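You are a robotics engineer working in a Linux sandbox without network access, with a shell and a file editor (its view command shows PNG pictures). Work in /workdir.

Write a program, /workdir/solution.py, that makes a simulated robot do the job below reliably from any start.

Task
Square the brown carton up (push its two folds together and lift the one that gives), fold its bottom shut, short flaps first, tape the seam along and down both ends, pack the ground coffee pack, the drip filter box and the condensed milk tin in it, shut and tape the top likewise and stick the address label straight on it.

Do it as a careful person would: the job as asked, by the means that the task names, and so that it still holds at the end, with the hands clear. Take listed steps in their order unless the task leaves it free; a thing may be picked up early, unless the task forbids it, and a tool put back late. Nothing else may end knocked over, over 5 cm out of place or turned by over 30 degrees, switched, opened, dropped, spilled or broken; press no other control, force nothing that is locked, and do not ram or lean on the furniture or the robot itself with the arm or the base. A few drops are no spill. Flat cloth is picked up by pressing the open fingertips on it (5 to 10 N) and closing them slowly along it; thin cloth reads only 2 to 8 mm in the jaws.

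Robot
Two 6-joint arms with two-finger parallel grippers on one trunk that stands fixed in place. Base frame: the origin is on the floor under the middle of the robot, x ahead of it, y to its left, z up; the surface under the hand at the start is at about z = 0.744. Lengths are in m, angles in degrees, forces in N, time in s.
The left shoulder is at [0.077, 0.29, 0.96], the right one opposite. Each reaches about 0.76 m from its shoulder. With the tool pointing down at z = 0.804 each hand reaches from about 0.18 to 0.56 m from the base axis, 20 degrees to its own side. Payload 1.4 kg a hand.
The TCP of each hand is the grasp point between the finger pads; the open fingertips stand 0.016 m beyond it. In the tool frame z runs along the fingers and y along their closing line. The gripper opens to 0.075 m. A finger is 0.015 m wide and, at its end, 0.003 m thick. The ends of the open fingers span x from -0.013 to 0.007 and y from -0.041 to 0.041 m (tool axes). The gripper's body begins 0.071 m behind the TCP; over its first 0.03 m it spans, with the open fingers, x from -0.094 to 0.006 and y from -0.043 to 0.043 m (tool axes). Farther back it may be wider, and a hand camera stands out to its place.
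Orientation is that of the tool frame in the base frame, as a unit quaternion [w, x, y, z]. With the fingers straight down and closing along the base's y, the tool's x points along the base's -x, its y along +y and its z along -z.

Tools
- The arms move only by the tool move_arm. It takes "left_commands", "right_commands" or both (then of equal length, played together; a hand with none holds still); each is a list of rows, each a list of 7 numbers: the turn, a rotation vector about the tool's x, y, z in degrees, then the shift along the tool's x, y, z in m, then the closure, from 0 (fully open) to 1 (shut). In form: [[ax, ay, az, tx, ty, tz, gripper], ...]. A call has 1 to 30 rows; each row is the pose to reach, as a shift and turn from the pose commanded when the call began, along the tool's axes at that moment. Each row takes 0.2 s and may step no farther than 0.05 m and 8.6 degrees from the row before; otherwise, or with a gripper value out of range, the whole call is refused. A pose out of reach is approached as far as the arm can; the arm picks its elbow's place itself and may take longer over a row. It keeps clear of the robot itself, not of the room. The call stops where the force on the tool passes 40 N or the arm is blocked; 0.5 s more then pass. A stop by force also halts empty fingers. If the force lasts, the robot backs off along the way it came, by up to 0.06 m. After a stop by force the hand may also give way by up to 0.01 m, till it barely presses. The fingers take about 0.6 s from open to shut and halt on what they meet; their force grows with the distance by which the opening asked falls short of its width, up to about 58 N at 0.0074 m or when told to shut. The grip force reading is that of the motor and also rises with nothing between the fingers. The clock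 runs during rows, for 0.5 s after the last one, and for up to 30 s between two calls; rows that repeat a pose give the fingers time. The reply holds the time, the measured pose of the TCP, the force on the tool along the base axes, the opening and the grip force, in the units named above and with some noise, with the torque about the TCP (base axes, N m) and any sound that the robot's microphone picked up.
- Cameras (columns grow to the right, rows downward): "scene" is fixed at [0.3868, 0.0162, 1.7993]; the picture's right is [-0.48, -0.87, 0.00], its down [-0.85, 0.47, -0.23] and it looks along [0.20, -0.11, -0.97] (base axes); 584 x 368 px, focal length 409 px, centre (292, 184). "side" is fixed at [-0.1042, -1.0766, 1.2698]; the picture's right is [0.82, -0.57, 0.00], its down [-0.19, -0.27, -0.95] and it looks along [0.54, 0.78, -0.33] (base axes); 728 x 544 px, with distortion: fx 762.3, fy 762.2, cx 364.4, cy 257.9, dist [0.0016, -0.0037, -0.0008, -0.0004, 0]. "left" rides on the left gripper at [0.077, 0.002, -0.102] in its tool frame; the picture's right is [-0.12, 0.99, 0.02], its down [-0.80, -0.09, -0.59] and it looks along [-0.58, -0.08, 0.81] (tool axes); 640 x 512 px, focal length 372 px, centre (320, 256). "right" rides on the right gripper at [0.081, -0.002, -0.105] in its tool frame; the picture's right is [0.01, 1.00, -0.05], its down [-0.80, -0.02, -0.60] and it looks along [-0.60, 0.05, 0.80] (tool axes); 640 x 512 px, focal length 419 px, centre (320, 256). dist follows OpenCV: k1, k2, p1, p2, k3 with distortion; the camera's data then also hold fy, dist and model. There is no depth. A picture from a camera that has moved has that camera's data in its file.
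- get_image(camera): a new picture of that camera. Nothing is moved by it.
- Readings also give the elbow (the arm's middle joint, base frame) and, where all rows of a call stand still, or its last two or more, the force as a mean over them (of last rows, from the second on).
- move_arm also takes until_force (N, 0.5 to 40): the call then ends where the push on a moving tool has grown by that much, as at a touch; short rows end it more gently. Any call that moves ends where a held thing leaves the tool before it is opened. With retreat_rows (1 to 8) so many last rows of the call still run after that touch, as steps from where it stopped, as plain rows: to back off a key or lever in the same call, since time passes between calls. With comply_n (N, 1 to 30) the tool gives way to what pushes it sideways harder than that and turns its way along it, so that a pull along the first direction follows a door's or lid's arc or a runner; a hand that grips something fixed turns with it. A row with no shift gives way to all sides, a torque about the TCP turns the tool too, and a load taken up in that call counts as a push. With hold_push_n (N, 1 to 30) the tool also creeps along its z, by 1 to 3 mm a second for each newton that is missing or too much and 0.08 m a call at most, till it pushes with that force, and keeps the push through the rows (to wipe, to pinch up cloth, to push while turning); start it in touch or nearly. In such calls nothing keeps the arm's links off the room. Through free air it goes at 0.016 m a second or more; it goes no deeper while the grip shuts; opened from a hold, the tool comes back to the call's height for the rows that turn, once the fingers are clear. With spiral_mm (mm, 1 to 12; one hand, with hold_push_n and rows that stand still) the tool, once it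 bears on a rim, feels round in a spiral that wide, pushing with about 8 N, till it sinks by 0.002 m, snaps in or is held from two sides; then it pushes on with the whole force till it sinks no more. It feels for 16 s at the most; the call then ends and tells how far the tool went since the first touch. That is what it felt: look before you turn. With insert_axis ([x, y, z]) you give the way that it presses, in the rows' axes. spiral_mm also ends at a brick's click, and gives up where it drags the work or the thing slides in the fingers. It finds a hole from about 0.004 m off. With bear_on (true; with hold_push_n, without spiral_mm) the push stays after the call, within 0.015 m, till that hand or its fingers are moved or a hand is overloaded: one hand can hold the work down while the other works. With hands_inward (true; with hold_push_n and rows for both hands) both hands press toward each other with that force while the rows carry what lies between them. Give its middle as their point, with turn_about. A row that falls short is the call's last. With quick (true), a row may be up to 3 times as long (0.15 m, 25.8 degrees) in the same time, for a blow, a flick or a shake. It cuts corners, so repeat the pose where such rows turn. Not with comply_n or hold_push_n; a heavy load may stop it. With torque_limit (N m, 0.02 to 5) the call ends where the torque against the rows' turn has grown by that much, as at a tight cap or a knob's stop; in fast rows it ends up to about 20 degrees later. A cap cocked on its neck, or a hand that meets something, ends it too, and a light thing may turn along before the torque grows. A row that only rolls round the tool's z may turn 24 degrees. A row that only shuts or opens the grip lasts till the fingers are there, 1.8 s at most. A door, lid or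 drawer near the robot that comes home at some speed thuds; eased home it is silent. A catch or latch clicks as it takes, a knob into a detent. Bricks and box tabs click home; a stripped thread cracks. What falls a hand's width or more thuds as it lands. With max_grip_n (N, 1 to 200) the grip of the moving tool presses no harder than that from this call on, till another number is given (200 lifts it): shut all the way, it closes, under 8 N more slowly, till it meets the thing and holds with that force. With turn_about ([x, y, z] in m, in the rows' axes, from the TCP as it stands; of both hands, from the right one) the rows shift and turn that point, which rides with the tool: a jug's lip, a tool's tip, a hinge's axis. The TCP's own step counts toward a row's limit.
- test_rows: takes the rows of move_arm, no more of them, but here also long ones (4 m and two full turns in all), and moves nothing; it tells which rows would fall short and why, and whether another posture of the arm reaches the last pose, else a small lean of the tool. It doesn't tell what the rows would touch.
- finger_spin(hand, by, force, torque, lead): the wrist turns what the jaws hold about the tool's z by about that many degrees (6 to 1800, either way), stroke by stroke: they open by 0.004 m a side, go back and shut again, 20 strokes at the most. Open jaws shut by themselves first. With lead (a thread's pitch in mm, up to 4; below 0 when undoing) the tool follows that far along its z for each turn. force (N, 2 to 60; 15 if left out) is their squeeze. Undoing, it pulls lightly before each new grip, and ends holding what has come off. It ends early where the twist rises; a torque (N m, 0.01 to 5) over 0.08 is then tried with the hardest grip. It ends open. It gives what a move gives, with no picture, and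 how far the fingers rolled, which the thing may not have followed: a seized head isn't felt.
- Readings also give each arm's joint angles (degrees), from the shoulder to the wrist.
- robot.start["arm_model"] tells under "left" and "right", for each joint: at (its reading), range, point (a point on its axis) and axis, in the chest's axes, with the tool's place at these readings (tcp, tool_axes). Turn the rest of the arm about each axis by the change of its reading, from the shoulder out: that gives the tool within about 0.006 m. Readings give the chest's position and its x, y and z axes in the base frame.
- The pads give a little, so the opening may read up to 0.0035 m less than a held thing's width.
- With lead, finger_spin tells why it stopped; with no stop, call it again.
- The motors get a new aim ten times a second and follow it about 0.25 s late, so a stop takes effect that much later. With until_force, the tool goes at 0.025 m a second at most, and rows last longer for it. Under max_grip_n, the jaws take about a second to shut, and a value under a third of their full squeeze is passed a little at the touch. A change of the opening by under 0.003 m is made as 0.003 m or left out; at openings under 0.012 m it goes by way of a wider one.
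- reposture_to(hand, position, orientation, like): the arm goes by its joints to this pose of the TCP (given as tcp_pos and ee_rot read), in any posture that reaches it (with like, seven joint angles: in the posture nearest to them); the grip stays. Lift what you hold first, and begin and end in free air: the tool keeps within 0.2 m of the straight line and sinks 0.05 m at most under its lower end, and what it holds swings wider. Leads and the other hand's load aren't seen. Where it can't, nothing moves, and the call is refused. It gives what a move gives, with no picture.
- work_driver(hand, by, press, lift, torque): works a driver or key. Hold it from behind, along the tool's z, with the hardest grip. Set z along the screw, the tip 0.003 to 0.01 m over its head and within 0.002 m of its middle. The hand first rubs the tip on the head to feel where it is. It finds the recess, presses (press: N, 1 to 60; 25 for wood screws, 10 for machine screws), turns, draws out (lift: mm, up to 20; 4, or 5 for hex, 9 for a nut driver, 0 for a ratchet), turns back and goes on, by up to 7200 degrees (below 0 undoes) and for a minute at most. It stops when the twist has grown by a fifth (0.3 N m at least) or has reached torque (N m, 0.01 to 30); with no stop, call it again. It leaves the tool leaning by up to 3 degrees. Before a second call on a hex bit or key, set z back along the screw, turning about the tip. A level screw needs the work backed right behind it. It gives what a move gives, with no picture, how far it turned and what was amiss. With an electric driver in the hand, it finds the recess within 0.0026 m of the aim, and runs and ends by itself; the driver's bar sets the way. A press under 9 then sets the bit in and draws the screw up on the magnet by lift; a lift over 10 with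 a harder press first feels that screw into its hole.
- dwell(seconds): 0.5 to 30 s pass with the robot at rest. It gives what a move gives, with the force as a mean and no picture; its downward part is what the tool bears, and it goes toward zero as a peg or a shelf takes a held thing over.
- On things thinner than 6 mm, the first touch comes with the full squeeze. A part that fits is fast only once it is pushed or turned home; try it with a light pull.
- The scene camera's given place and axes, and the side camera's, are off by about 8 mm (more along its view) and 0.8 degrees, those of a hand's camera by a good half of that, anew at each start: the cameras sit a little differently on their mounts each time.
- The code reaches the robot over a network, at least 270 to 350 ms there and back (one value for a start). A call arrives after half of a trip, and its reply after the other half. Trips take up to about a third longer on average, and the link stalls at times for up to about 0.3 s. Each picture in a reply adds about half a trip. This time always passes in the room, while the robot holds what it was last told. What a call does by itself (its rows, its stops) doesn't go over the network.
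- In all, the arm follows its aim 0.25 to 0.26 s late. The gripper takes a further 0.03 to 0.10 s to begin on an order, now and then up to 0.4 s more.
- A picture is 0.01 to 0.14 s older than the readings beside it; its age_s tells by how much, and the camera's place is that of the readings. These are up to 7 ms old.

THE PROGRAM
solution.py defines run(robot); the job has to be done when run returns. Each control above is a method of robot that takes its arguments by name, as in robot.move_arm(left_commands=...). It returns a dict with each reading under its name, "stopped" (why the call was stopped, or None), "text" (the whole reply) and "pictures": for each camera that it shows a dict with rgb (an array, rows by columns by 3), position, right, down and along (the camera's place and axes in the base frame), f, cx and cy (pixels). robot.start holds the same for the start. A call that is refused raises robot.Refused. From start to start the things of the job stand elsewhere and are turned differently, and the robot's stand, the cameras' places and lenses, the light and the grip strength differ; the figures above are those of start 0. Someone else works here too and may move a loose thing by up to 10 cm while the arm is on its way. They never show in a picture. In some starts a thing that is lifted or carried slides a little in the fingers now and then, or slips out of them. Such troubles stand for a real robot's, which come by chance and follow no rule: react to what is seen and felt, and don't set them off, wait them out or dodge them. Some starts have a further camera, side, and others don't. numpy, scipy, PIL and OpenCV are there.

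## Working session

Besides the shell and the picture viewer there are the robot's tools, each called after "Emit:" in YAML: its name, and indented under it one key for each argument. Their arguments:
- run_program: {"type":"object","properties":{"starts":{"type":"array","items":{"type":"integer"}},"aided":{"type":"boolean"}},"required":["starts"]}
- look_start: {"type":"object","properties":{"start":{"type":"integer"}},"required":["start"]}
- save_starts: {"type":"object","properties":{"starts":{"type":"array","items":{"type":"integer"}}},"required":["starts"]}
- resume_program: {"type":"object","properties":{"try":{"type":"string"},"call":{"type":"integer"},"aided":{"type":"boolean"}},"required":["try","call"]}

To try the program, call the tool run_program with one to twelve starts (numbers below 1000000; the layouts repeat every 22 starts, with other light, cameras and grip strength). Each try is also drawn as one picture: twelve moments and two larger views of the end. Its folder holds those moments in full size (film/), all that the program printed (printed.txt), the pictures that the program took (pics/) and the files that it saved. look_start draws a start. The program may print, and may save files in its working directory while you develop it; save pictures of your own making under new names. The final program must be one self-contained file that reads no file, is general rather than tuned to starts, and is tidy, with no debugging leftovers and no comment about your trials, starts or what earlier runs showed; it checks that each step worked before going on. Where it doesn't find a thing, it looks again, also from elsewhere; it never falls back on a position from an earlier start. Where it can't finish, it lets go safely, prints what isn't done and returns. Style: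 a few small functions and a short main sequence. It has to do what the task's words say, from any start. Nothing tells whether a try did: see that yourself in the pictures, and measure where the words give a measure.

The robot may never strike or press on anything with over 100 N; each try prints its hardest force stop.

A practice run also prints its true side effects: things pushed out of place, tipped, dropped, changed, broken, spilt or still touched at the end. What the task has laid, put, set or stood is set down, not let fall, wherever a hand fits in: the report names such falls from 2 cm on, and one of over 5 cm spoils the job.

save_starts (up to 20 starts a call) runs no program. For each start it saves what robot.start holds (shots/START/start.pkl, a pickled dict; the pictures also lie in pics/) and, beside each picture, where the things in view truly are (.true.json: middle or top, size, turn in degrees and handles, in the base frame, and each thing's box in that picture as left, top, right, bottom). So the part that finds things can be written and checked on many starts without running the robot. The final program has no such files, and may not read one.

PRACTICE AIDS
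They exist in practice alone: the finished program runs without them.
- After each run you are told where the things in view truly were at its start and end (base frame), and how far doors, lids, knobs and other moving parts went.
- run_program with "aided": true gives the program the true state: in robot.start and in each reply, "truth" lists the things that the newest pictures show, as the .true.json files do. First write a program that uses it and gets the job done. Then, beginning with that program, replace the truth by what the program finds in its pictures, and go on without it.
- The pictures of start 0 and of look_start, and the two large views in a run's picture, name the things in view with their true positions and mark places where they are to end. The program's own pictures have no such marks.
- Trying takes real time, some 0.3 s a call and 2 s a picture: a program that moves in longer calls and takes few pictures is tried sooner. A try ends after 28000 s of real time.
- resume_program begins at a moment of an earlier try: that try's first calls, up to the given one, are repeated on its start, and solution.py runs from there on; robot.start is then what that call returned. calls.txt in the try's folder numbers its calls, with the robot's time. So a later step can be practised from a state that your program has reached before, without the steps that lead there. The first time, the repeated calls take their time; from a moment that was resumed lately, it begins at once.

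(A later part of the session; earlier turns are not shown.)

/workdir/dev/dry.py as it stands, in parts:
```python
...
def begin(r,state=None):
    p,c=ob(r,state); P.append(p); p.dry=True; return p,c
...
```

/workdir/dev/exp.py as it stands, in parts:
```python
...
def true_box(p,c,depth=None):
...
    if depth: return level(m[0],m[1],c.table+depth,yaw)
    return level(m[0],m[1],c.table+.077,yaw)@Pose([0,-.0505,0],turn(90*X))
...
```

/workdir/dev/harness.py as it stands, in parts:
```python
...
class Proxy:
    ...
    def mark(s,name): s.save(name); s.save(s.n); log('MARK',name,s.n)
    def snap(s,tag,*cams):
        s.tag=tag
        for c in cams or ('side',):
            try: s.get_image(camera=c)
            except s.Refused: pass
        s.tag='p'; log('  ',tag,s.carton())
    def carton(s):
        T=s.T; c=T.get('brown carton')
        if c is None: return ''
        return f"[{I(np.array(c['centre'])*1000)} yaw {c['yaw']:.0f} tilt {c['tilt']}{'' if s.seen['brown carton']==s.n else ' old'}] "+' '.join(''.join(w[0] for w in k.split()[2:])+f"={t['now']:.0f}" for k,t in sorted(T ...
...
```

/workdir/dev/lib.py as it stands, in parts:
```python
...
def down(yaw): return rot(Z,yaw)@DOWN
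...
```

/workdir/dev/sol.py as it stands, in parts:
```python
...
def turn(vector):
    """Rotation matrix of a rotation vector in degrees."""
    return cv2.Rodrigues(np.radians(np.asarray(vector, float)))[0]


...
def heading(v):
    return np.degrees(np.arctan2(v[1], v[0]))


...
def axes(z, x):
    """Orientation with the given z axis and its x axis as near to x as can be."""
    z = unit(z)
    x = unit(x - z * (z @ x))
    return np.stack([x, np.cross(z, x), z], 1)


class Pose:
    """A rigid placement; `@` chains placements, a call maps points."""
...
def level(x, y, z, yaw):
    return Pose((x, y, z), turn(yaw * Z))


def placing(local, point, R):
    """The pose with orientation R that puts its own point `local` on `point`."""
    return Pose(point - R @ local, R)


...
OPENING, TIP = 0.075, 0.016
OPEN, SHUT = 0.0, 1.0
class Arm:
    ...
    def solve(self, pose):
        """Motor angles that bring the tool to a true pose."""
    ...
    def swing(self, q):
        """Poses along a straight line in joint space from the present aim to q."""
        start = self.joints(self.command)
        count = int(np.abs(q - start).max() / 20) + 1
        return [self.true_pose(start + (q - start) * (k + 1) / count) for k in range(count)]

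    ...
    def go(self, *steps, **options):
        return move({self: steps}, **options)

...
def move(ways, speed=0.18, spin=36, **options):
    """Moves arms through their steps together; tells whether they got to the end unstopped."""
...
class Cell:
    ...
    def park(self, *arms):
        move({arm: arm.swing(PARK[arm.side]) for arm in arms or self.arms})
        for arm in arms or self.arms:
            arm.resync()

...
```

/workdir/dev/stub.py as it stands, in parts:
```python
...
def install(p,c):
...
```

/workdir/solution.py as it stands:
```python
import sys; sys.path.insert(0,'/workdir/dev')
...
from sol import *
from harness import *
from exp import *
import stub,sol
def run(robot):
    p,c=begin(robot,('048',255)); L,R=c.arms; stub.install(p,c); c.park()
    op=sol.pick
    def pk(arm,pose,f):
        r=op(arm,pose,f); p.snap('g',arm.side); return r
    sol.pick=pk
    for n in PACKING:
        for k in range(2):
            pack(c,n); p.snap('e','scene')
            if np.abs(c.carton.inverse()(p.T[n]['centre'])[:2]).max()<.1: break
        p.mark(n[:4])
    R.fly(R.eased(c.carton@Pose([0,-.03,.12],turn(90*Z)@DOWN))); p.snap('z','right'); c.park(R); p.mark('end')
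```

```bash
cd /workdir && cat dev/b.sh dev/harness.py dev/exp.py dev/stub.py dev/show.sh dev/dry.py dev/util.py dev/mont.py
```

```text
#!/bin/bash
# build dev/sol.py from src; with stdin text -> experiment solution.py
cd /workdir; cat src/*.py > dev/sol.py
if [ "$1" = x ]; then { echo "import sys; sys.path.insert(0,'/workdir/dev')"; echo "for m in ('sol','harness','exp','stub'): sys.modules.pop(m,None)"; echo "from sol import *"; echo "from harness import *"; cat; } > solution.py; fi
"""dev only: logging proxy, checkpoints"""
import pickle,glob,os,sys,time,numpy as np,cv2
np.set_printoptions(precision=3,suppress=True,linewidth=200)
def I(v): return ','.join(str(int(round(x))) for x in v)
LOG=[None]
def log(*a):
    with open('log.txt','a') as f: print(*a,file=f)
class Proxy:
    def __init__(s,robot):
        s.r=robot; s.start=robot.start; s.Refused=robot.Refused; s.n=0; s.T={}; s.cell=None; s.tag='p'; s.gauge=None; s.seen={}
        s.upd(robot.start)
    def upd(s,r):
        for t in r.get('truth',[]): s.T[t['name']]=t; s.seen[t['name']]=s.n
    def __getattr__(s,name):
        if name.startswith('__'): raise AttributeError(name)
        def f(**kw):
            s.save(s.n); s.n+=1; r=getattr(s.r,name)(**kw); s.upd(r)
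            if name=='get_image':
                c=kw['camera']; p=r['pictures'][c]; fn=f'{s.n:03d}_{s.tag}_{c}'
                cv2.imwrite(fn+'.png',p['rgb'][...,::-1])
                pickle.dump(dict({k:v for k,v in p.items() if k!='rgb'},T=dict(s.T),cell=s.dump()),open(fn+'.pkl','wb'))
            else:
                L=[]
                for a in (s.cell.arms if s.cell else []):
                    h=a.side
                    if h+'_tcp_pos' in r:
                        a.note(r); e=''
                        if h+'_commands' in kw:
                            row=kw[h+'_commands'][-1]; from sol import turn,turn_of
                            w=a.chain(a.wanted)[0]; e=f"d={I((a.reading.p-w.p)*1000)}/{w.distance(a.reading)[1]:.0f}"
                            if not r['stopped']:
                                with open('stiff.txt','a') as fh: print(a.sign,*a.joints(a.command@type(a.command)(row[3:6],turn(row[:3]))),*a.joints(a.reading),*a.force,*r.get(h+'_torque',[0,0,0]),file=fh)
                        if e or kw.get('hand')==h: L.append(f"{h[0]} {I(a.pose.p*1000)} {e} F={I(a.force)} g={a.gap*1000:.0f}")
                extra=[l for l in r['text'].split('\n') if l and not l.startswith(('time_s','left_','right_','chest','left joints allow','right joints allow','stops so far'))]
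                log(f"#{s.n}"+('' if name=='move_arm' else ' '+name[:5]),' | '.join(L),*[x[:90] for x in extra])
            return r
        return f
    def dump(s):
        c=s.cell
        if c is None: return None
        for o in (c,*c.arms): o.robot=None
        b=pickle.dumps(c)
        for o in (c,*c.arms): o.robot=s
        return b
    def save(s,name):
        os.makedirs('st',exist_ok=True); pickle.dump(dict(cell=s.dump(),n=s.n,T=s.T,gauge=s.gauge),open(f'st/state_{name}.pkl','wb'))
    def mark(s,name): s.save(name); s.save(s.n); log('MARK',name,s.n)
    def snap(s,tag,*cams):
        s.tag=tag
        for c in cams or ('side',):
            try: s.get_image(camera=c)
            except s.Refused: pass
        s.tag='p'; log('  ',tag,s.carton())
    def carton(s):
        T=s.T; c=T.get('brown carton')
        if c is None: return ''
        return f"[{I(np.array(c['centre'])*1000)} yaw {c['yaw']:.0f} tilt {c['tilt']}{'' if s.seen['brown carton']==s.n else ' old'}] "+' '.join(''.join(w[0] for w in k.split()[2:])+f"={t['now']:.0f}" for k,t in sorted(T.items()) if 'now' in t and abs(t['now'])>1 and s.seen.get(k)==s.n and 'back wall' not in k and not('right wall' in k and s.seen.get('brown carton left wall')==s.n))
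def begin(robot,state=None):
    import sol
    p=Proxy(robot)
    if state:
        run,name=state; d=pickle.load(open(sorted(glob.glob(f'/workdir/runs/{run}*/**/state_{name}.pkl',recursive=True))[-1],'rb'))
        p.cell=pickle.loads(d['cell']); p.n=d['n']; p.T={**d['T'],**p.T}; p.gauge=d['gauge']; p.seen={k:0 for k in p.T}
        for o in (p.cell,*p.cell.arms): o.robot=p
    else: p.cell=sol.Cell(p)
    return p,p.cell
def loadpic(f):
    import sol
    d=pickle.load(open(f,'rb')); d['rgb']=cv2.imread(f[:-4]+'.png')[...,::-1]; cell=pickle.loads(d['cell']); cam=f[:-4].split('_')[-1]
    class R:
        def get_image(s,camera): return {'pictures':{camera:d}}
    for o in (cell,*cell.arms): o.robot=R()
    return (sol.Picture(d) if cam=='side' else cell.look({'left':cell.left,'right':cell.right}.get(cam))),cell,d['T']
def flat_pose(p,c):
    import sol; from util import flat_truth
    t=p.T['brown carton']; return sol.level(*t['centre'][:2],c.table,t['yaw'])
def hold(p,arm,pose,force=(0,0,0),n=1):
    pass
from sol import *
def grip(beta,u=-0.2,w=0,f=1): b=np.radians(beta); return Pose([u,0.032,w],axes([np.sin(b),0,-np.cos(b)],-f*X))
def gun(P,d,l): l=np.radians(l); u=-np.cos(l)*Z-np.sin(l)*d; v=-d*np.cos(l)+Z*np.sin(l); return Pose(P,np.stack([u,v,np.cross(u,v)],1))

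HALF=np.array([0.1118,0.0505,0.0768]); FLAP=0.076
def resting(c,K,bottom=0.127):
    corners=box_corners((0,),(-bottom,0.127),(-HALF[2],HALF[2]))
    return K+(c.table-K(corners)[:,2].min())*Z
def clasp(arm,angle,lam=40,back=0.01):
    n=arm.sign*X; d=turn(-angle*X)@Y; l=np.radians(lam)
    return placing([-0.008,0,TIP],HALF[0]*n-back*d,axes(-n*np.cos(l)+d*np.sin(l),n))
def carry(c,K0,K1,bottom=0.127,F=7,log=print):
    path=[resting(c,K0.toward(K1,s),bottom)+min(s,1-s,0.1)*0.12*Z for s in np.linspace(0,1,11)]
    m,angle=max((min(a.margin(*[K@clasp(a,an) for K in path[::2]]) for a in c.arms),an) for an in range(-180,180,5))
    log('carry',m,angle)
    at=lambda a,K,out=0:K@Pose(out*a.sign*X)@clasp(a,angle)
    move({a:[OPEN,*a.swing(a.solve(at(a,path[0],0.035)+0.1*Z))] for a in c.arms})
    move({a:[at(a,path[0],0.03),at(a,path[0],0.015)] for a in c.arms},speed=0.1)
    press=lambda a,K:a.pressing(at(a,K),-F*a.sign*K.R[:,0])
    move({a:[at(a,path[0]),press(a,path[0])] for a in c.arms},speed=0.03)
    move({a:[press(a,K) for K in path[1:]] for a in c.arms},speed=0.08,spin=20)
    move({a:[at(a,path[-1]),at(a,path[-1],0.03)] for a in c.arms},speed=0.04)
    move({a:[at(a,path[-1],0.04)+0.05*Z] for a in c.arms})
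def tube_truth(p):
    T=p.T; f=np.array(T['brown carton']['centre']); b=np.array(T['brown carton back wall']['centre'])
    return (f+b)/2
def pinch(al,bend,f,x=0,depth=0.025):
    hinge=Pose([x,-0.0505,0.075],turn(bend*X))   # bend>0: inward ; f=+1 camera toward +x
    return hinge@Pose([0,-0.076+depth,0],axes(turn(-al*Z)@Y,f*X))

from scipy.spatial import ConvexHull
from functools import lru_cache
@lru_cache(None)
def hand_faces(gap): return [ConvexHull(s).equations for s in hand_solids(Pose(),gap)]
def clear0(arm,pose,gap,points,fingers=True):
    local=pose.inverse()(points)
    d=[(local@f[:,:3].T+f[:,3]).max(1).min() for f in hand_faces(gap)[0 if fingers else 2:]]
    _,places,dirs=arm.chain(arm.joints(pose)); places[5]-=0.075*arm.sign*dirs[4]
    for a,b in zip(places[2:],places[3:]):
        t=np.clip((points-a)@(b-a)/((b-a)@(b-a)),0,1)
        d.append(np.linalg.norm(points-a-t[:,None]*(b-a),axis=1).min()-0.038)
    return min(d)
def panel(pose,w,h,step=0.012):
    u,v=np.meshgrid(np.linspace(-w/2,w/2,int(w/step)+2),np.linspace(0,h,int(abs(h)/step)+2))
    return pose(np.c_[u.ravel(),0*u.ravel(),v.ravel()])
# hinge frames in the box frame B (origin middle of opening at long hinge height): y inward, z up
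HINGE={'front':level(0,-0.075,0,0),'right':level(0.11,0,-0.0035,90),'back':level(0,0.075,0,180),'left':level(-0.11,0,-0.0035,-90)}
def flap(B,name,a): return B@HINGE[name]@Pose(R=turn(-a*X))
def box_points(B,**angles):
    P=[panel(B@h,0.22 if k in('front','back') else 0.15,-0.17) for k,h in HINGE.items()]
    return np.concatenate(P+[panel(flap(B,k,a),0.216 if k in('front','back') else 0.144,0.076) for k,a in angles.items()])
def hand_points(arm,pose,gap):
    out=[]
    _,places,dirs=arm.chain(arm.joints(pose)); places[5]-=0.075*arm.sign*dirs[4]
    ball=0.038*np.array([unit(v) for v in box_corners(*[(-1,0,1)]*3) if v.any()])
    for a,b in zip(places[2:],places[3:]): out+=[x+ball for x in np.linspace(a,b,5)]
    for s in hand_solids(pose,gap): out+=[s[:,None]*t+s[None]*(1-t) for t in (0.25,0.5)]
    return np.concatenate([o.reshape(-1,3) for o in out])

def beads(a,b,r,n): return np.c_[np.linspace(a,b,n),np.full(n,r)]
HANDB=np.array([[.088,0,-.117,.022],[.04,0,-.125,.012],[-.044,0,-.085,.05],[-.03,0,-.045,.035],[-.012,0,-.015,.02],[-.003,0,.008,.01]])
def balls(arm,pose):
    _,P,D=arm.chain(arm.joints(pose))
    return np.concatenate([beads(P[1],P[2],.045,8),beads(P[2],P[3],.042,8),beads(P[3],P[4],.042,3),beads(P[4],P[4]-.075*arm.sign*D[4],.042,3),beads(P[4],pose([-.044,0,-.12]),.042,2),np.c_[pose(HANDB[:,:3]),HANDB[:,3]]])
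GUNB=np.r_[beads([-.29,.032,0],[-.17,.032,0],.02,5),[[-.105,.059,0,.056],[-.04,.015,0,.03],[0,0,0,.02]]]
def gunballs(G): return np.c_[G(GUNB[:,:3]),GUNB[:,3]]
from scipy.spatial.distance import cdist
def gapb(A,B): return (cdist(A[:,:3],B[:,:3])-A[:,3:]-B[:,3]).min()
def mg(arm,*poses):
    q=np.array([arm.joints(p) for p in poses]); return min((q-JOINT_LOW).min(),(JOINT_HIGH-q).min())
def ideal():
    import pickle
    c=pickle.loads(pickle.load(open('/workdir/runs/045_start3/st/state_229.pkl','rb'))['cell'])
    for a in c.arms: a.error=np.zeros(17)
    return c

POINT=np.array([-0.003,0,TIP])
def tipat(point,R): return placing(POINT,point,R)
def rest(c,box,depth): return box+(c.table-box(box_corners((0,),(-.077,.077),(-depth,FLAP)))[:,2].min())*Z
def true_box(p,c,depth=None):
    T=p.T; t=T['brown carton']; yaw=wrap(t['yaw']+70,180)-70; m=level(*t['centre'],yaw)([0,0.075*(0 if not depth else 1 if depth>.15 else -1),0])
    if depth: return level(m[0],m[1],c.table+depth,yaw)
    return level(m[0],m[1],c.table+.077,yaw)@Pose([0,-.0505,0],turn(90*X))
def stand_up(c,box,goal,depth,p=None):
    L=c.left
    def held(b,bend): return b@HINGE['back']@Pose([0.01,0,0.051],turn(bend*X)@axes([-0.78,0,-1],X))
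    P=held(box,18)
    path=[held(rest(c,box.toward(goal,s),depth)+min(s,0.2)*0.1*Z,18*(1-s)) for s in np.linspace(0.1,1,10)]
    if p: print([round(L.margin(x)) for x in [P@Pose(-0.05*Z),P]+path])
    L.fly(P@Pose(-0.06*Z)+0.06*Z,OPEN,P@Pose(-0.06*Z)); L.go(P,SHUT,SHUT,speed=0.08,max_grip_n=30)
    L.go(*path,speed=0.1,spin=25); L.go(held(goal,0),speed=0.04)
"""dev only: perception from truth"""
import sol; from sol import *; from exp import true_box; from harness import log,I
def install(p,c):
    def tt(n): t=p.T[n]; return Thing(level(*t['centre'][:2],c.table+t['size'][2]/2,t['yaw']),t['size'],'tin' in n)
    def find_thing(cell,name):
        p.snap('f','scene','side'); cell.carton=true_box(p,c,0.105); log(name,p.T[name]['centre'],p.T[name]['yaw']); return tt(name)
    def obstacles(s,name):
        t=p.T['address label']
        return [tt(n) for n in PACKING if n!=name]+[TRUNK,Thing(level(*t['centre'][:2],c.table+.04,t['yaw']),(.13,.16,.08)),Thing(c.carton,(.224,.154,.152)),Thing(Pose((0,0,c.table-1.012)),(9,9,2))]
    sol.find_thing=find_thing; sol.Cell.obstacles=obstacles; sol.Cell.inside=lambda s,P:P[:,0].min()-0.28
#!/bin/bash
# show.sh cols width pats : log + montage of the newest run
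cd /workdir; r=$(ls runs | tail -1); echo $r; cat runs/$r/log.txt; [ -n "$1" ] && python3 dev/mont.py $r "$@" >/dev/null
"""runs solution.py against an ideal arm; reports reach problems"""
import sys,os,runpy,numpy as np
os.makedirs('/tmp/dry',exist_ok=True); os.chdir('/tmp/dry'); open('log.txt','w')
g=runpy.run_path('/workdir/solution.py'); import harness,sol
from sol import *
P=[]; ob=harness.begin
def begin(r,state=None):
    p,c=ob(r,state); P.append(p); p.dry=True; return p,c
g['run'].__globals__['begin']=begin
class Fake:
    start={}
    class Refused(Exception): pass
    def get_image(s,camera): raise s.Refused()
    def reposture_to(s,**k): return s.move_arm()
    def dwell(s,**k): return s.move_arm()
    def move_arm(s,**kw):
        r=dict(stopped=None,text='')
        for a in P[0].cell.arms:
            rows=kw.get(a.side+'_commands')
            if rows:
                Q=np.array([a.joints(a.command@Pose(x[3:6],turn(x[:3]))) for x in rows]); m=np.minimum(Q-JOINT_LOW,JOINT_HIGH-Q)
                if m.min()<0.5: print('LIMIT call',P[0].n,a.side,'rows',np.where(m.min(1)<.5)[0][[0,-1]],'of',len(rows),'joint',np.where(m.min(0)<.5)[0])
                low=min(np.concatenate(hand_solids(a.true_pose(q),0.075*(1-x[6]))[2:])[:,2].min() for q,x in zip(Q,rows))-P[0].cell.table
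                if low<0.005: print('LOW call',P[0].n,a.side,round(low,3))
            t=a.command@Pose(rows[-1][3:6],turn(rows[-1][:3])) if rows else a.command
            x=Rotation.from_matrix(t.R).as_quat()
            r.update({a.side+'_tcp_pos':t.p,a.side+'_ee_rot':[x[3],*x[:3]],a.side+'_wrist_force':[0,0,0],a.side+'_finger_gap':0.075*(1-rows[-1][6]) if rows else a.gap})
        return r
g['run'](Fake()); print('dry ok',P[0].n)
import pickle, json, numpy as np, cv2
def load(s):
    d=pickle.load(open(f'/workdir/shots/{s}/start.pkl','rb'))
    seen={}
    for c in d['pictures']:
        for t in json.load(open(f'/workdir/shots/{s}/pics/000_{c}.true.json'))['things']: seen[t['name']]=t
    return d,seen
def proj(p,P):
    D=np.asarray(P,float)-np.array(p['position'])
    z=D@np.array(p['along'])
    return np.stack([p['cx']+p['f']*(D@np.array(p['right']))/z, p['cy']+p.get('fy',p['f'])*(D@np.array(p['down']))/z],-1)
def ortho(p,z,x0=0.0,x1=1.0,y0=-0.8,y1=0.6,res=0.003):
    xs=np.arange(x1,x0,-res); ys=np.arange(y1,y0,-res)
    X,Y=np.meshgrid(xs,ys,indexing='ij')
    uv=proj(p,np.stack([X,Y,np.full_like(X,z)],-1)).astype(np.float32)
    return cv2.remap(p['rgb'],uv[...,0],uv[...,1],cv2.INTER_LINEAR)
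def rect(p,c,yaw,half=(0.2,0.12),res=0.0005,grid=0.02,ex=None,ey=None):
    """top view about c: image right = u (yaw), image up = v"""
    a=np.radians(yaw); u=np.array([np.cos(a),np.sin(a),0]); v=np.array([-np.sin(a),np.cos(a),0])
    if ex is not None: u,v=ex,ey
    us=np.arange(-half[0],half[0],res); vs=np.arange(half[1],-half[1],-res)
    U,V=np.meshgrid(us,vs)
    uv=proj(p,np.asarray(c)+U[...,None]*u+V[...,None]*v).astype(np.float32)
    im=cv2.remap(p['rgb'],uv[...,0],uv[...,1],cv2.INTER_CUBIC)[...,::-1].copy()
    if grid:
        for i in range(-30,31):
            for j in range(-30,31):
                cv2.circle(im,(int((i*grid+half[0])/res),int((half[1]-j*grid)/res)),3 if i%5==0 and j%5==0 else 1,(0,255,0),-1)
    return im
def pk(run,pat):
    import glob
    return pickle.load(open(sorted(glob.glob(f'/workdir/runs/{run}*/{pat}.pkl'))[-1],'rb'))
def flat_truth(T):
    c=T['brown carton']; return np.array([*c['centre'][:2],c['foot_top_z'][0]]),c['yaw']
def flat_truth(T):
    c=T['brown carton inside']; a=np.radians(c['yaw'])
    if 'brown carton' in T: return np.array([*T['brown carton']['centre'][:2],T['brown carton']['foot_top_z'][0]]),c['yaw']
    return np.array(c['top'])+[-0.0445*np.sin(a),0.0445*np.cos(a),-0.078],c['yaw']
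import sys,glob,cv2,numpy as np,os
# usage: mont.py run cols width patterns...
run=sorted(glob.glob(f'/workdir/runs/{sys.argv[1]}*'))[-1]; cols=int(sys.argv[2]); W=int(sys.argv[3])
fs=[f for pat in sys.argv[4:] for f in sorted(glob.glob(f'{run}/{pat}.png'))]
ims=[]
cv2.imwrite('/workdir/pics/m.png',np.zeros((8,8,3),np.uint8))
for f in fs:
    im=cv2.imread(f); c=os.environ.get('CROP')
    if c and 'side' in f: x0,y0,x1,y1=map(int,c.split(',')); im=im[y0:y1,x0:x1]
    k=W/im.shape[1]; im=cv2.resize(im,(W,int(im.shape[0]*k)),interpolation=cv2.INTER_AREA if k<1 else cv2.INTER_CUBIC)
    cv2.putText(im,os.path.basename(f)[:-4],(3,14),0,0.5,(0,255,255),1); ims.append(im)
rows=[]
for i in range(0,len(ims),cols):
    r=ims[i:i+cols]; H=max(x.shape[0] for x in r)
    r=[np.pad(x,((0,H-x.shape[0]),(0,0),(0,0))) for x in r]+[np.zeros((H,W,3),np.uint8)]*(cols-len(r))
    rows.append(np.hstack(r))
cv2.imwrite('/workdir/pics/m.png',np.vstack(rows)); print(run,len(fs))
```

```bash
cd /workdir && for r in 014 022 039 040 041; do echo "=== $r"; tail -n +5 runs/${r}_*/solution.py; done
```

```text
=== 014
def run(robot):
    p,c=begin(robot,('013','clear')); C=flat_pose(p,c); L,R=c.arms
    G=Pose(C([0.075,0,0.0127+TIP]),C.R@turn(90*Z)@DOWN)
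    R.fly(G+0.08*Z,G+0.01*Z); R.go(G-0.014*Z,speed=0.03)
    T=level(0.37,-0.015,c.table,-90)@C.inverse()
    R.go(T@R.aim,speed=0.06,spin=15); R.go(R.aim+0.1*Z); p.snap('d')
    C=flat_pose(p,c); ex,ey=C.R[:,0],C.R[:,1]
    p.mark('clear')
    RL=axes(1.3*ex-Z,-ey); RR=axes(-1.3*ex-Z,-ey)
    tip=np.array([-0.003,0,TIP])
    A=placing(tip,C([-0.111,0,0.002]),RL); B=placing(tip,C([0.262,0,0.006]),RR)
    move({L:[SHUT,*L.swing(L.solve(A+0.1*Z-0.015*ex))],R:[SHUT,*R.swing(R.solve(B+0.1*Z+0.015*ex))]})
    move({L:[A-0.012*ex+0.005*Z],R:[B+0.012*ex+0.005*Z]},speed=0.06)
    L.settle(A-0.012*ex); R.settle(B+0.012*ex)
    p.snap('a','left','right','side')
    p.mark('pre')
    a,b=L.aim,R.aim
    for d in (0.012,0.02,0.026,0.032):
        up=max(0,d-0.014)*0.9*Z
        move({L:[a+d*ex+up],R:[b-d*ex+up]},speed=0.03); log(p.carton())
    p.snap('b','left','right','side')
    move({R:[R.aim+0.04*Z-0.003*ex]},speed=0.03); p.snap('c','left','right','side')
=== 022
def run(robot):
    p,c=begin(robot,('017',80)); C=flat_pose(p,c); L,R=c.arms
    ex,ey=C.R[:,0],C.R[:,1]
    tip=np.array([-0.003,0,TIP]); b=R.aim
    def at(th,r,F=0):
        t=np.radians(th); P=C([0.11+r*np.cos(t)+0.004,0,0.0037+r*np.sin(t)])
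        return R.pressing(placing(tip,P,b.R),-F*Z)
    R.go(at(88,.15,6),speed=0.03); L.go(L.aim+0.02*Z-0.03*ex,L.aim+0.15*Z-0.1*ex); c.park(L); log(p.carton())
    R.go(*[at(th,.15,4) for th in (95,105,115,125,135,146)],speed=0.05); log(p.carton())
    p.snap('a','side','right')
    R.go(*[at(th,.15,1) for th in (135,125,115,105,95,90)],speed=0.05); log(p.carton())
    R.go(R.aim+0.04*Z,speed=0.05); c.park(R); p.snap('b','side','scene'); p.mark('end')
=== 039
from exp import *
def run(robot):
    p,c=begin(robot,('035','end')); L,R=c.arms
    B=level(0.336,-0.092,c.table+0.179,-55)@Pose([0.004,0.076,0]); ex,ey=B.R[:,0],B.R[:,1]; tip=[-.003,0,TIP]
    on=lambda name,u,i,z,Rm:placing(tip,(B@HINGE[name])([u,i,z]),Rm)
    Rr=axes(-Z-0.45*ex+0.35*ey,-ey)
    R.go(on('right',0.0,-0.03,0.04,Rr),on('right',0.0,-0.03,-0.012,Rr),on('right',0.0,-0.003,-0.012,Rr),speed=0.06)
    L.go(0.7,0.7,L.aim@Pose([0,0,-0.06]))
    Rl=axes(-Z+1.1*ex,-ex); at=lambda i,z:on('left',0,i,z,Rl)
    L.fly(at(-0.04,0.11),SHUT,at(-0.04,0.06),at(-0.015,0.06))
    move({L:[at(0.062,0.058),at(0.065,0.03),at(0.035,0.003)],R:[on('right',0.0,0.007,-0.012,Rr)]*2+[on('right',0.0,-0.005,-0.012,Rr)]},speed=0.05); p.snap('a')
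    Rb=axes(-Z-0.55*ex+0.4*ey,-ey); s=np.sign(Rb[:,1]@-ex)
    both=placing([-0.003,s*0.04,TIP],B([-0.05,-0.003,-0.003]),Rb)
    log(clearance(R,both,0.075,hand_points(L,L.pose,0)),clearance(R,both,0.075,box_points(B,front=0,back=0)))
    R.go(on('right',0,-0.03,0,Rr),on('right',0.0,-0.02,0.07,Rr),OPEN,both+0.1*Z+0.03*ex); R.go(both+0.02*Z,both,speed=0.05); p.snap('b'); p.mark('both')
    def hold(a,out=0): return flap(B,'back',a)@Pose([0.093,0,0.058],axes([-1,0,-0.45],-Z))@Pose([0,0,-out])
    log([round(L.margin(hold(a))) for a in (0,40,75)],[round(clearance(R,both,0.075,hand_points(L,hold(a),0)),3) for a in (0,40)])
    L.go(at(-0.03,0.06),0.4,hold(0,0.06)); p.snap('c'); L.go(hold(0),speed=0.08); L.go(SHUT,SHUT,max_grip_n=200)
    roll=lambda a,b:[hold(x) for x in np.linspace(a,b,6)]
    L.go(*roll(0,42),speed=0.05); p.snap('d')
    R.go(both@Pose([0,0,-0.1]),speed=0.08); R.go(SHUT,on('right',0.0,-0.02,0.07,Rr))
    L.go(*roll(42,80),speed=0.05); p.snap('d'); L.go(*roll(80,40),speed=0.05)
    at=lambda i,z:on('front',0.0,i,z,axes(-Z+0.7*ey,-ey))
    R.fly(at(-0.04,0.1),at(-0.04,0.058)); p.mark('back')
    R.go(at(0.062,0.056),speed=0.05); p.snap('e'); R.go(at(0.068,0.03),at(0.05,0.003),speed=0.05); p.snap('e')
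    R.go(at(0.0,0.09)); L.go(0.7,0.7,hold(40,0.07)); p.snap('f')
    p.mark('end')
=== 040
from exp import *
def run(robot):
    p,c=begin(robot,('039','end')); L,R=c.arms
    B=level(0.345,-0.094,c.table+0.179,-53)@Pose([0.003,0.076,0]); ex,ey=B.R[:,0],B.R[:,1]; tip=[-.003,0,TIP]
    G0=level(0.5,-0.448,c.table+0.029,-31)@Pose([0.141,-0.05,0]); H=grip(25,-0.2,-0.004); P=G0@H
    R.go(R.aim+[0.05,-0.2,-0.03]); R.fly(P+0.1*Z,OPEN,P+0.03*Z)
    def hold(a,out=0): return flap(B,'front',a)@Pose([-0.097,0,0.055],axes([1,0,-0.45],-Z))@Pose([0,0,-out])
    L.go(0.4,hold(0,0.06)); L.go(hold(0),speed=0.08); L.go(SHUT,SHUT)
    roll=lambda a,b:[hold(x) for x in np.linspace(a,b,6)]
    L.go(*roll(0,45),speed=0.05); p.snap('a'); L.go(*roll(45,80),speed=0.05); p.snap('a'); L.go(*roll(80,40),speed=0.05); L.go(0.7,0.7,hold(40,0.06)); p.snap('a')
    R.go(P,speed=0.05); R.settle(P); R.go(SHUT,SHUT,max_grip_n=200); H=G0.inverse()@R.pose
    G1=level(0.46,-0.45,c.table+0.029,-90)@Pose([0.141,-0.05,0])
    R.go(R.aim+0.05*Z,G1@H+0.05*Z,speed=0.1); R.go(G1@H,speed=0.04); R.go(OPEN,OPEN,R.aim+0.1*Z)
    H=grip(22,-0.2,-0.004,-1); P=G1@H
    R.fly(P+0.1*Z,P+0.03*Z); R.go(P,speed=0.05); R.go(SHUT,SHUT); H=G1.inverse()@R.pose; H.p[1]=0.032; c.H=H
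    R.load=(5.0,H.inverse()([-0.1,0.05,0])); R.go(P+0.15*Z,speed=0.1); p.mark('gun')
    t=p.T['brown carton']; B=level(*t['centre'][:2],c.table+0.179,t['yaw'])@Pose([0.002,0.076,0]); ex=B.R[:,0]
    at=lambda x,z:placing(tip,B([x,0,z]),axes(-Z+0.8*ex,-ex))
    L.go(OPEN,at(-0.13,0.09),at(-0.04,0.075)); L.go(at(-0.04,0.006),L.pressing(at(-0.04,0.006),-20*Z),speed=0.05); p.snap('b'); p.mark('press')
    L.go(L.aim+0.04*ex,speed=0.03); p.snap('c'); L.go(L.aim-0.08*ex,speed=0.03); p.snap('c')
    p.mark('end')
=== 041
from exp import *
def run(robot):
    p,c=begin(robot,('040','gun')); L,R=c.arms; tip=[-.003,0,TIP]
    R.go(R.aim+[0.05,-0.1,0])
    B=level(0.342,-0.101,c.table+0.179,-53)@Pose([0.002,0.085,0]); ex=B.R[:,0]
    at=lambda x,z:placing(tip,B([x,0,z]),axes(-Z+0.8*ex,-ex))
    L.go(OPEN,at(-0.13,0.09),at(-0.04,0.078)); p.snap('a','left'); L.go(at(-0.04,0.004),L.pressing(at(-0.04,0.004),-15*Z),speed=0.05); p.snap('b','side','left'); p.mark('press')
    L.go(L.aim+0.03*ex,speed=0.03); p.snap('c'); L.go(L.aim-0.06*ex,speed=0.03); p.snap('c')
    p.mark('end')
```

```bash
cd /workdir && for r in 042 044 045 047 048 051; do echo "=== $r"; tail -n +5 runs/${r}_*/solution.py; done; ls runs | tr '\n' ' '
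```

```text
=== 042
from exp import *
def run(robot):
    p,c=begin(robot,('041',195)); L,R=c.arms; H=c.H; ro=H.inverse().p
    B=level(0.342,-0.100,c.table+0.181,-53)@Pose([0,0.075,0]); ex=B.R[:,0]; R.load=(6.3,R.load[1])
    def at(x,z,l,F=0*Z): return R.pressing(gun(B([x,0,z]),-ex,l)@H,F,ro)
    def rep(tag,*cams):
        p.snap(tag,*cams); g=p.T['red tape gun']; G=R.pose@H.inverse()
        log('   roller',I(B.inverse()(G.p)*1000),'gun err',I((g['centre']-G([-0.141,0.05,0]))@B.R*1000),[k for k in p.T if 'tape' in k and k!='red tape gun'])
    R.fly(at(0.2,0.0,15),at(0.15,-0.05,15)); rep('a')
    R.go(at(0.1243,-0.05,15),at(0.1243,-0.05,15,-5*ex),speed=0.04); rep('b'); p.mark('wall')
    R.go(at(0.1243,-0.01,15,-5*ex+Z),speed=0.03); rep('c')
    arc=[at(0.1118+0.0125*np.cos(a),0.0125*np.sin(a),15,-5*(np.cos(a)*ex+np.sin(a)*Z)) for a in np.radians([0,30,60,90])]
    R.go(*arc,speed=0.03); rep('d')
    R.go(at(0.07,0.0125,5,-6*Z-ex),speed=0.03); rep('e')
    R.go(at(0.07,0.06,5),speed=0.03); rep('f')
    p.mark('end')
=== 044
from exp import *
def run(robot):
    p,c=begin(robot,('043',210)); L,R=c.arms; H=c.H=Pose([0.004,0.006,0])@c.H; ro=H.inverse().p
    B=level(0.342,-0.100,c.table+0.181,-53)@Pose([0,0.075,0]); ex,ey=B.R[:,0],B.R[:,1]; tip=[-.003,0,TIP]
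    def at(x,z,l,F=0*Z): return R.pressing(gun(B([x,0,z]),-ex,l)@H,F,ro)
    def rep(tag,*cams):
        p.snap(tag,*cams); g=p.T['red tape gun']; G=R.pose@H.inverse()
        log('   roller',I(B.inverse()(G.p)*1000),'gun err',I((g['centre']-G([-0.141,0.05,0]))@B.R*1000))
    R.go(at(0.02,0.0125,10,-8*Z),at(0.01,0.0125,30,-8*Z),speed=0.05,spin=20)
    R.go(at(-0.02,0.0125,40,-7*Z),speed=0.04,spin=20); rep('a')
    R.go(at(-0.02,0.025,45),at(-0.07,0.025,50),at(-0.07,0.0125,60,-6*Z),speed=0.06,spin=20); rep('b')
    R.go(at(-0.1,0.0125,62,-6*Z),speed=0.04)
    V=placing(tip,B([0.0,0.05,0]),axes(0.5*ex-0.35*ey-Z,ey)); log(L.margin(V),[clearance(L,V,0,hand_points(R,at(-0.124,z,l),0.02)) for z,l in ((0,62),(-0.06,62),(-0.06,25))])
    L.go(SHUT,V+0.04*Z+0.04*ey,V+0.02*Z); L.go(V,L.pressing(V,-15*Z),speed=0.05); rep('c'); p.mark('edge')
    arc=[at(-0.1118-0.0125*np.sin(a),0.0125*np.cos(a),62,1.0*(np.sin(a)*ex-np.cos(a)*Z)) for a in np.radians([0,45,90])]
    R.go(*arc,at(-0.1243,-0.012,62,ex),speed=0.04); rep('d')
    R.go(at(-0.1243,-0.012,62,6*ex),speed=0.04); rep('e')
    R.go(at(-0.1243,-0.06,62,6*ex),speed=0.03); rep('f'); p.mark('down')
    R.go(at(-0.13,-0.06,62),at(-0.135,-0.06,40),speed=0.04,spin=15)
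    R.go(at(-0.135,-0.08,40),speed=0.04); R.go(at(-0.135,-0.10,40),speed=0.04); R.go(at(-0.135,-0.12,40),speed=0.04); rep('g')
    R.go(at(-0.19,-0.08,40),speed=0.04,spin=15)
    V2=Pose(B([-0.15,0.13,-0.02]),axes(0.1*ex-0.25*ey-Z,-ex+ey))
    L.go(V+0.02*Z,V+0.04*Z+0.1*ey,V2); rep('h','left','scene')
    p.mark('end')
=== 045
from exp import *
def run(robot):
    p,c=begin(robot,('043','end')); L,R=c.arms; H=Pose([0.004,0.006,0])@c.H; tip=[-.003,0,TIP]
    G1=level(0.46,-0.48,c.table+0.029,-90)@Pose([0.141,-0.05,0])
    R.go(R.aim+0.1*Z); R.fly(G1@H+0.3*Z,G1@H+0.04*Z); R.go(G1@H,speed=0.04); R.load=(0,0*Z); R.go(G1@H,OPEN,OPEN,G1@H+0.15*Z); p.mark('free')
    B=level(0.354,-0.115,c.table,-52)@Pose([0,0.075,0]); ex,ey=B.R[:,0],B.R[:,1]
    Rs={L:axes(0.8*ex-0.6*Z,-ex),R:axes(-0.75*ex+0.55*ey-0.36*Z,-ey-0.8*Z)}
    def at(a,y,z,out=0,F=0): return a.pressing(placing(tip,B([a.sign*(0.1118+0.004+out),y,z]),Rs[a]),-F*a.sign*ex)
    log([[round(a.margin(at(a,0,z,0,F))) for z in (0.095,0.14) for F in (0,6)] for a in c.arms])
    L.go(L.aim+0.05*Z)
    move({a:[SHUT,*a.swing(a.solve(at(a,0,0.15,0.04)))] for a in c.arms})
    move({a:[at(a,0,0.095,0.03)] for a in c.arms},speed=0.1)
    move({a:[at(a,0,0.095),at(a,0,0.095,0,6)] for a in c.arms},speed=0.03); p.snap('a'); p.mark('sq')
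    move({a:[at(a,0,0.12,0,6)] for a in c.arms},speed=0.03); p.snap('a')
    move({a:[at(a,0,0.145,0,6)] for a in c.arms},speed=0.03); p.snap('a')
    p.dwell(seconds=3); p.snap('a')
    p.mark('end')
=== 047
from exp import *
def run(robot):
    p,c=begin(robot,('045',229)); L,R=c.arms
    B0=level(0.354,-0.115,c.table,-52)@Pose([0,0.075,0]); B1=level(0.44,-0.15,c.table,-88)
    Rs={L:axes([0.4,-0.7,-0.6],-Z),R:axes([0.15,0.85,-0.5],-Z)}
    def at(a,B,y,z,out=0,F=0): return a.pressing(tipat(B([a.sign*(0.1158+out),y,z]),Rs[a]),-F*a.sign*B.R[:,0])
    def both(*steps,**o): move({a:[at(a,*s) for s in steps] for a in c.arms},**o)
    G1=level(0.46,-0.48,c.table+0.029,-90)@Pose([0.141,-0.05,0]); G2=level(0.48,-0.5,c.table+0.029,55)@Pose([0.141,-0.05,0]); H=grip(22,-0.2,-0.004)
    R.fly(G1@H+0.1*Z,G1@H+0.03*Z); R.go(G1@H,SHUT,SHUT,G1@H+0.04*Z,speed=0.06); R.go(G2@H+0.04*Z); R.go(G2@H,OPEN,OPEN,G2@H+0.15*Z,speed=0.08)
    L.go(L.aim+0.05*Z)
    move({a:[SHUT,*a.swing(a.solve(at(a,B0,-0.045,0.16,0.04)))] for a in c.arms})
    both((B0,-0.045,0.127,0.02),(B0,-0.045,0.127),(B0,-0.045,0.127,0,8),speed=0.05); p.snap('a'); p.mark('sq')
    both(*[(B0.toward(B1,s),-0.045,0.127+0.01*s,0,8) for s in np.linspace(0,1,6)],speed=0.06); p.snap('a')
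    both((B1,-0.02,0.17,0,8),speed=0.04); p.snap('a')
    both((B1,-0.01,0.192,0,8),speed=0.04); p.snap('a')
    both((B1,0.02,0.15,0,8),(B1,0.045,0.122,0,8),speed=0.04); p.snap('a')
    both((B1,0.045,0.122),(B1,0.045,0.122,0.03),(B1,0.0,0.2,0.05),speed=0.08)
    c.park(); p.snap('b','side','scene'); p.mark('lying')
=== 048
from exp import *
import stub
def run(robot):
    p,c=begin(robot,('047',249)); L,R=c.arms; stub.install(p,c)
    box=level(.464,-.146,c.table+.077,-86)@Pose([0,-.0505,0],turn(90*X)); goal=level(.41,-.27,c.table+.105,-62); depth=.105
    def held(b,bend): return b@HINGE['back']@Pose([0.02,0,0.051],turn(bend*X)@axes([-1.15,0,-1],X))
    P=held(box,18)
    path=[held(rest(c,box.toward(goal,s),depth)+min(s,0.2)*0.1*Z,18*(1-s)) for s in np.linspace(0.1,1,10)]
    log([round(L.margin(x)) for x in [P@Pose(-0.05*Z),P]+path])
    L.fly(P@Pose(-0.07*Z)+0.06*Z,OPEN,P@Pose(-0.07*Z)); L.go(P,SHUT,SHUT,speed=0.08,max_grip_n=40)
    L.go(*path,speed=0.1,spin=25); L.go(held(goal,0),speed=0.04)
    L.go(0.5,0.5,L.aim@Pose(-0.08*Z)); c.park(L); p.mark('up')
    if hasattr(p,'dry'):
        p.T['brown carton'].update(centre=goal([0,.075,0]),yaw=-62); p.T['brown carton back wall']['centre']=goal([0,-.075,0])
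    for n in PACKING: pack(c,n); p.mark(n[:4])
    p.snap('e','scene','side'); p.mark('end')
=== 051
from exp import *
import stub,sol
def run(robot):
    p,c=begin(robot,('048',255)); L,R=c.arms; stub.install(p,c); c.park()
    op=sol.pick
    def pk(arm,pose,f):
        r=op(arm,pose,f); p.snap('g',arm.side); return r
    sol.pick=pk
    for n in PACKING:
        for k in range(2):
            pack(c,n); p.snap('e','scene')
            if np.abs(c.carton.inverse()(p.T[n]['centre'])[:2]).max()<.1: break
        p.mark(n[:4])
    R.fly(R.eased(c.carton@Pose([0,-.03,.12],turn(90*Z)@DOWN))); p.snap('z','right'); c.park(R); p.mark('end')
003_start0 004_start0 005_start10 006_start16 007_start3 008_start18 008_start3 008_start9 009_start3 010_start18 010_start3 011_start18 012_start3 013_start3 014_start3 015_start3 016_start3 017_start3 018_start3 019_start3 020_start3 021_start3 022_start3 023_start3 024_start3 025_start3 026_start3 027_start3 028_start3 029_start3 030_start3 031_start3 032_start3 033_start3 034_start3 035_start3 036_start3 037_start3 038_start3 039_start3 040_start3 041_start3 042_start3 043_start3 044_start3 045_start3 047_start3 048_start3 049_start0 049_start18 049_start3 050_start3 051_start3 
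```

View /workdir/start0/pics/000_side.png

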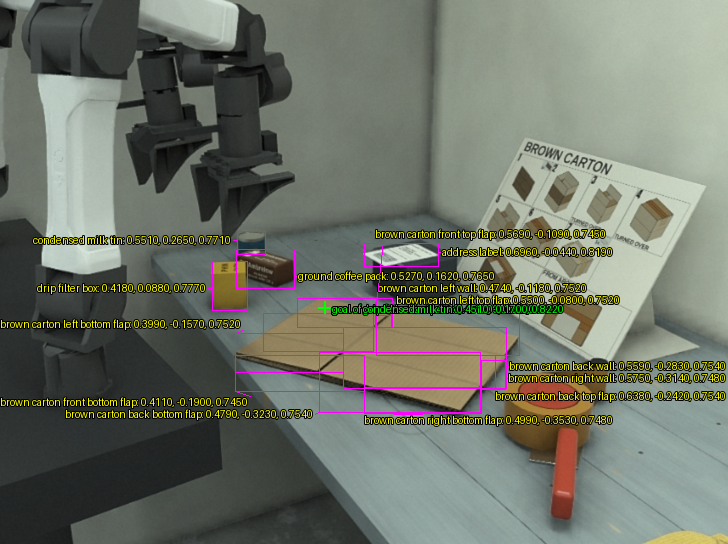

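```bash
cd /workdir
cat > src/h_fold.py <<'E'
# ---------------------------------------------------------------- folding the flaps
# The erected carton's frame lies in the middle of its upper opening: x to the right along the seam, y away.

HINGE = {"front": level(0, -0.075, 0, 0), "right": level(0.11, 0, -0.0035, 90),
         "back": level(0, 0.075, 0, 180), "left": level(-0.11, 0, -0.0035, -90)}
POINT = np.array([-0.003, 0, TIP])
RIGHT_TILT = turn(33 * X) @ axes(-0.38 * X - Z, -Y)
LEFT_TILT = axes(1.1 * X - Z, -X)


def flap(name, angle):
    return HINGE[name] @ Pose(R=turn(-angle * X))


def stroke(box, R, *places, y=0.0, point=POINT):
    """Tool poses that lead the fingertips through places (x, z) of the carton."""
    return [box @ placing(point, np.array([x, y, z]), R) for x, z in places]


def fold_short_flaps(cell):
    """Creases both short flaps and leaves the right hand holding them down."""
    left, right, box = cell.left, cell.right, cell.carton
    steady = box @ Pose((-0.07, -0.075, 0.055), axes(X - Z, -X))
    first, *push = stroke(box, RIGHT_TILT, (0.15, 0.12), (0.14, 0.058), (0.048, 0.056), (0.045, 0.03), (0.055, -0.015))
    move({left: [OPEN, *left.swing(left.solve(steady @ Pose(-0.08 * Z)))], right: [SHUT, *right.swing(right.solve(first))]})
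    move({left: [steady, SHUT, SHUT], right: push[:1]}, speed=0.08, max_grip_n=40)
    right.go(*push[1:], speed=0.05)
    SNAP('a')

    right.go(*stroke(box, RIGHT_TILT, (0.09, 0.08), (0.14, 0.04), (0.14, -0.012), (0.115, -0.012)), speed=0.1)
    left.go(0.5, 0.5, steady @ Pose(-0.07 * Z), SHUT, *stroke(box, LEFT_TILT, (-0.15, 0.1), (-0.14, 0.058)))
    move({left: stroke(box, LEFT_TILT, (-0.048, 0.055), (-0.045, 0.027), (-0.075, 0)),
          right: stroke(box, RIGHT_TILT, (0.103, -0.015), (0.103, -0.015), (0.115, -0.015))}, speed=0.05)
    SNAP('b')

    right.go(*stroke(box, RIGHT_TILT, (0.14, -0.004), (0.135, 0.08)), OPEN)
    right.go(*stroke(box, RIGHT_TILT, (-0.01, 0.11), (-0.05, 0.02), (-0.052, -0.003), y=0.005,
                     point=POINT + 0.04 * Y), speed=0.08)
    SNAP('c')


def fold_long_flaps(cell):
    """Rolls each long flap inward by its left end; they spring back about half way."""
    left, right, box = cell.left, cell.right, cell.carton

    def roll(name, *angles):
        end = 1 if name == "back" else -1
        hold = Pose((0.095 * end, 0, 0.057), axes((-end, 0, -0.35), -Z))
        return [box @ flap(name, angle) @ hold for a, b in zip(angles, angles[1:]) for angle in np.linspace(a, b, 6)]

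    left.go(*stroke(box, LEFT_TILT, (-0.15, 0.06)), 0.4)
    for name in "back", "front":
        first, *rest = roll(name, 0, 42)
        left.go(first @ Pose(-0.06 * Z))
        left.go(first, SHUT, SHUT, speed=0.08, max_grip_n=200)
        left.go(*rest, speed=0.05)
        SNAP('d')
        if name == "back":
            right.go(right.aim @ Pose(-0.14 * Z), speed=0.1)
        left.go(*roll(name, 42, 84), speed=0.05)
        SNAP('e')
        left.go(*roll(name, 84, 42), 0.5, 0.5, speed=0.08)
        left.go(left.aim @ Pose(-0.06 * Z), 0.4)
        SNAP('f')


E
echo "def SNAP(*a): pass" > src/z_dev.py
dev/b.sh x <<'E'
from exp import true_box
import stub,sol
def run(robot):
    p,c=begin(robot,('051',372)); L,R=c.arms; stub.install(p,c); sol.SNAP=p.snap
    c.carton=true_box(p,c,0.105); log(c.carton.p,heading(c.carton.R[:,0]))
    fold_short_flaps(c); p.mark('short'); fold_long_flaps(c); c.park(); p.snap('z','scene','side'); p.mark('end')
E
python3 dev/dry.py; cat /tmp/dry/log.txt | head -5
```

```text
dry ok 406
[ 0.408 -0.268  0.85 ] -63.0
#373 l 286,-192,963 d=2,-2,2/1 F=0,0,0 g=75 | r 469,-410,981 d=0,2,0/1 F=0,0,0 g=0
#374 l 311,-242,906 d=1,-2,1/1 F=0,0,0 g=0 | r 467,-401,921 d=2,2,2/1 F=0,0,0 g=0
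#375 r 427,-329,843 d=1,-2,-3/1 F=0,0,0 g=0
   a [475,-234,801 yaw -63 tilt 90 old] 
```

Emit:
resume_program:
  try: "051_start3"
  call: 372
  aided: true

```text
start 3: the program ran to its end; ended at 889 s after 35 calls; force stops 0; side effects: parcel phin broken; picture: runs/052_start3/film.png
truly, at the start (base frame, m): brown carton middle [0.365, -0.091, 0.751], turned -83.0 degrees; ground coffee pack middle [0.311, 0.262, 0.77], turned -73.0 degrees; brown carton inside top [0.32, -0.096, 0.827], turned -83.0 degrees; drip filter box middle [0.309, 0.133, 0.784], turned -24.0 degrees; condensed milk tin middle [0.382, 0.287, 0.777], turned -39.0 degrees; address label middle [0.615, 0.224, 0.824], turned -56.0 degrees; brown carton left bottom flap middle [0.276, -0.066, 0.757], turned to 0.0 degrees (shut 90.0, open 0.0); brown carton front bottom flap middle [0.276, -0.102, 0.751], turned to 0.0 degrees (shut 90.0, open 0.0); brown carton left wall middle [0.36, -0.056, 0.757], turned to 2.0 degrees (shut 90.0, open 0.0); brown carton left top flap middle [0.445, -0.046, 0.757], turned to 0.0 degrees (shut 90.0, open 0.0); brown carton back bottom flap middle [0.295, -0.251, 0.76], turned to 0.0 degrees (shut 90.0, open 0.0); brown carton front top flap middle [0.453, -0.08, 0.751], turned to 0.0 degrees (shut 90.0, open 0.0); brown carton back wall middle [0.383, -0.24, 0.76], turned to 178.0 degrees (shut 90.0, open 0.0); brown carton right bottom flap middle [0.303, -0.285, 0.753], turned to -0.0 degrees (shut 90.0, open 0.0); brown carton right wall middle [0.387, -0.275, 0.753], turned to 2.0 degrees (shut 90.0, open 0.0); brown carton back top flap middle [0.471, -0.229, 0.76], turned to 0.0 degrees (shut 90.0, open 0.0)
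truly, at the end (base frame, m): brown carton middle [0.481, -0.21, 0.801], turned -62.0 degrees; ground coffee pack middle [0.453, -0.224, 0.777], turned -62.0 degrees; drip filter box middle [0.373, -0.211, 0.791], turned -60.0 degrees; condensed milk tin middle [0.41, 0.296, 0.777], turned -39.0 degrees; address label middle [0.615, 0.224, 0.824], turned -56.0 degrees; brown carton back top flap middle [0.345, -0.283, 0.89], turned to -1.5 degrees (shut 90.0, open 0.0); brown carton back wall middle [0.346, -0.283, 0.801], turned to 90.0 degrees (shut 90.0, open 0.0); brown carton right top flap middle [0.448, -0.311, 0.851], turned to 85.7 degrees (shut 90.0, open 0.0); brown carton left top flap middle [0.378, -0.181, 0.851], turned to 85.6 degrees (shut 90.0, open 0.0); brown carton front top flap middle [0.461, -0.221, 0.882], turned to 37.8 degrees (shut 90.0, open 0.0); brown carton right wall middle [0.466, -0.345, 0.801], turned to 90.0 degrees (shut 90.0, open 0.0); brown carton back bottom flap middle [0.379, -0.264, 0.751], turned to 90.0 degrees (shut 90.0, open 0.0); brown carton right bottom flap middle [0.448, -0.311, 0.754], turned to 89.7 degrees (shut 90.0, open 0.0)
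truly, parts that move: brown carton left bottom flap turns from 90 (shut) to 0 (open) degrees: 0 at the start, 0 to 89.9 on the way, 89.7 at the end; brown carton front bottom flap turns from 90 (shut) to 0 (open) degrees: 0 at the start, 0 to 90.2 on the way, 90 at the end; brown carton left wall turns from 90 (shut) to 0 (open) degrees: 2 at the start, 2 to 90 on the way, 90 at the end; brown carton left top flap turns from 90 (shut) to 0 (open) degrees: 0 at the start, -0.8 to 94.9 on the way, 85.6 at the end; brown carton back bottom flap turns from 90 (shut) to 0 (open) degrees: 0 at the start, 0 to 90.2 on the way, 90 at the end; brown carton front top flap turns from 90 (shut) to 0 (open) degrees: 0 at the start, -2.4 to 77.6 on the way, 37.8 at the end; brown carton back wall turns from 90 (shut) to 0 (open) degrees: 178 at the start, 90 to 178 on the way, 90 at the end; brown carton right bottom flap turns from 90 (shut) to 0 (open) degrees: -0 at the start, -0 to 89.9 on the way, 89.7 at the end
```

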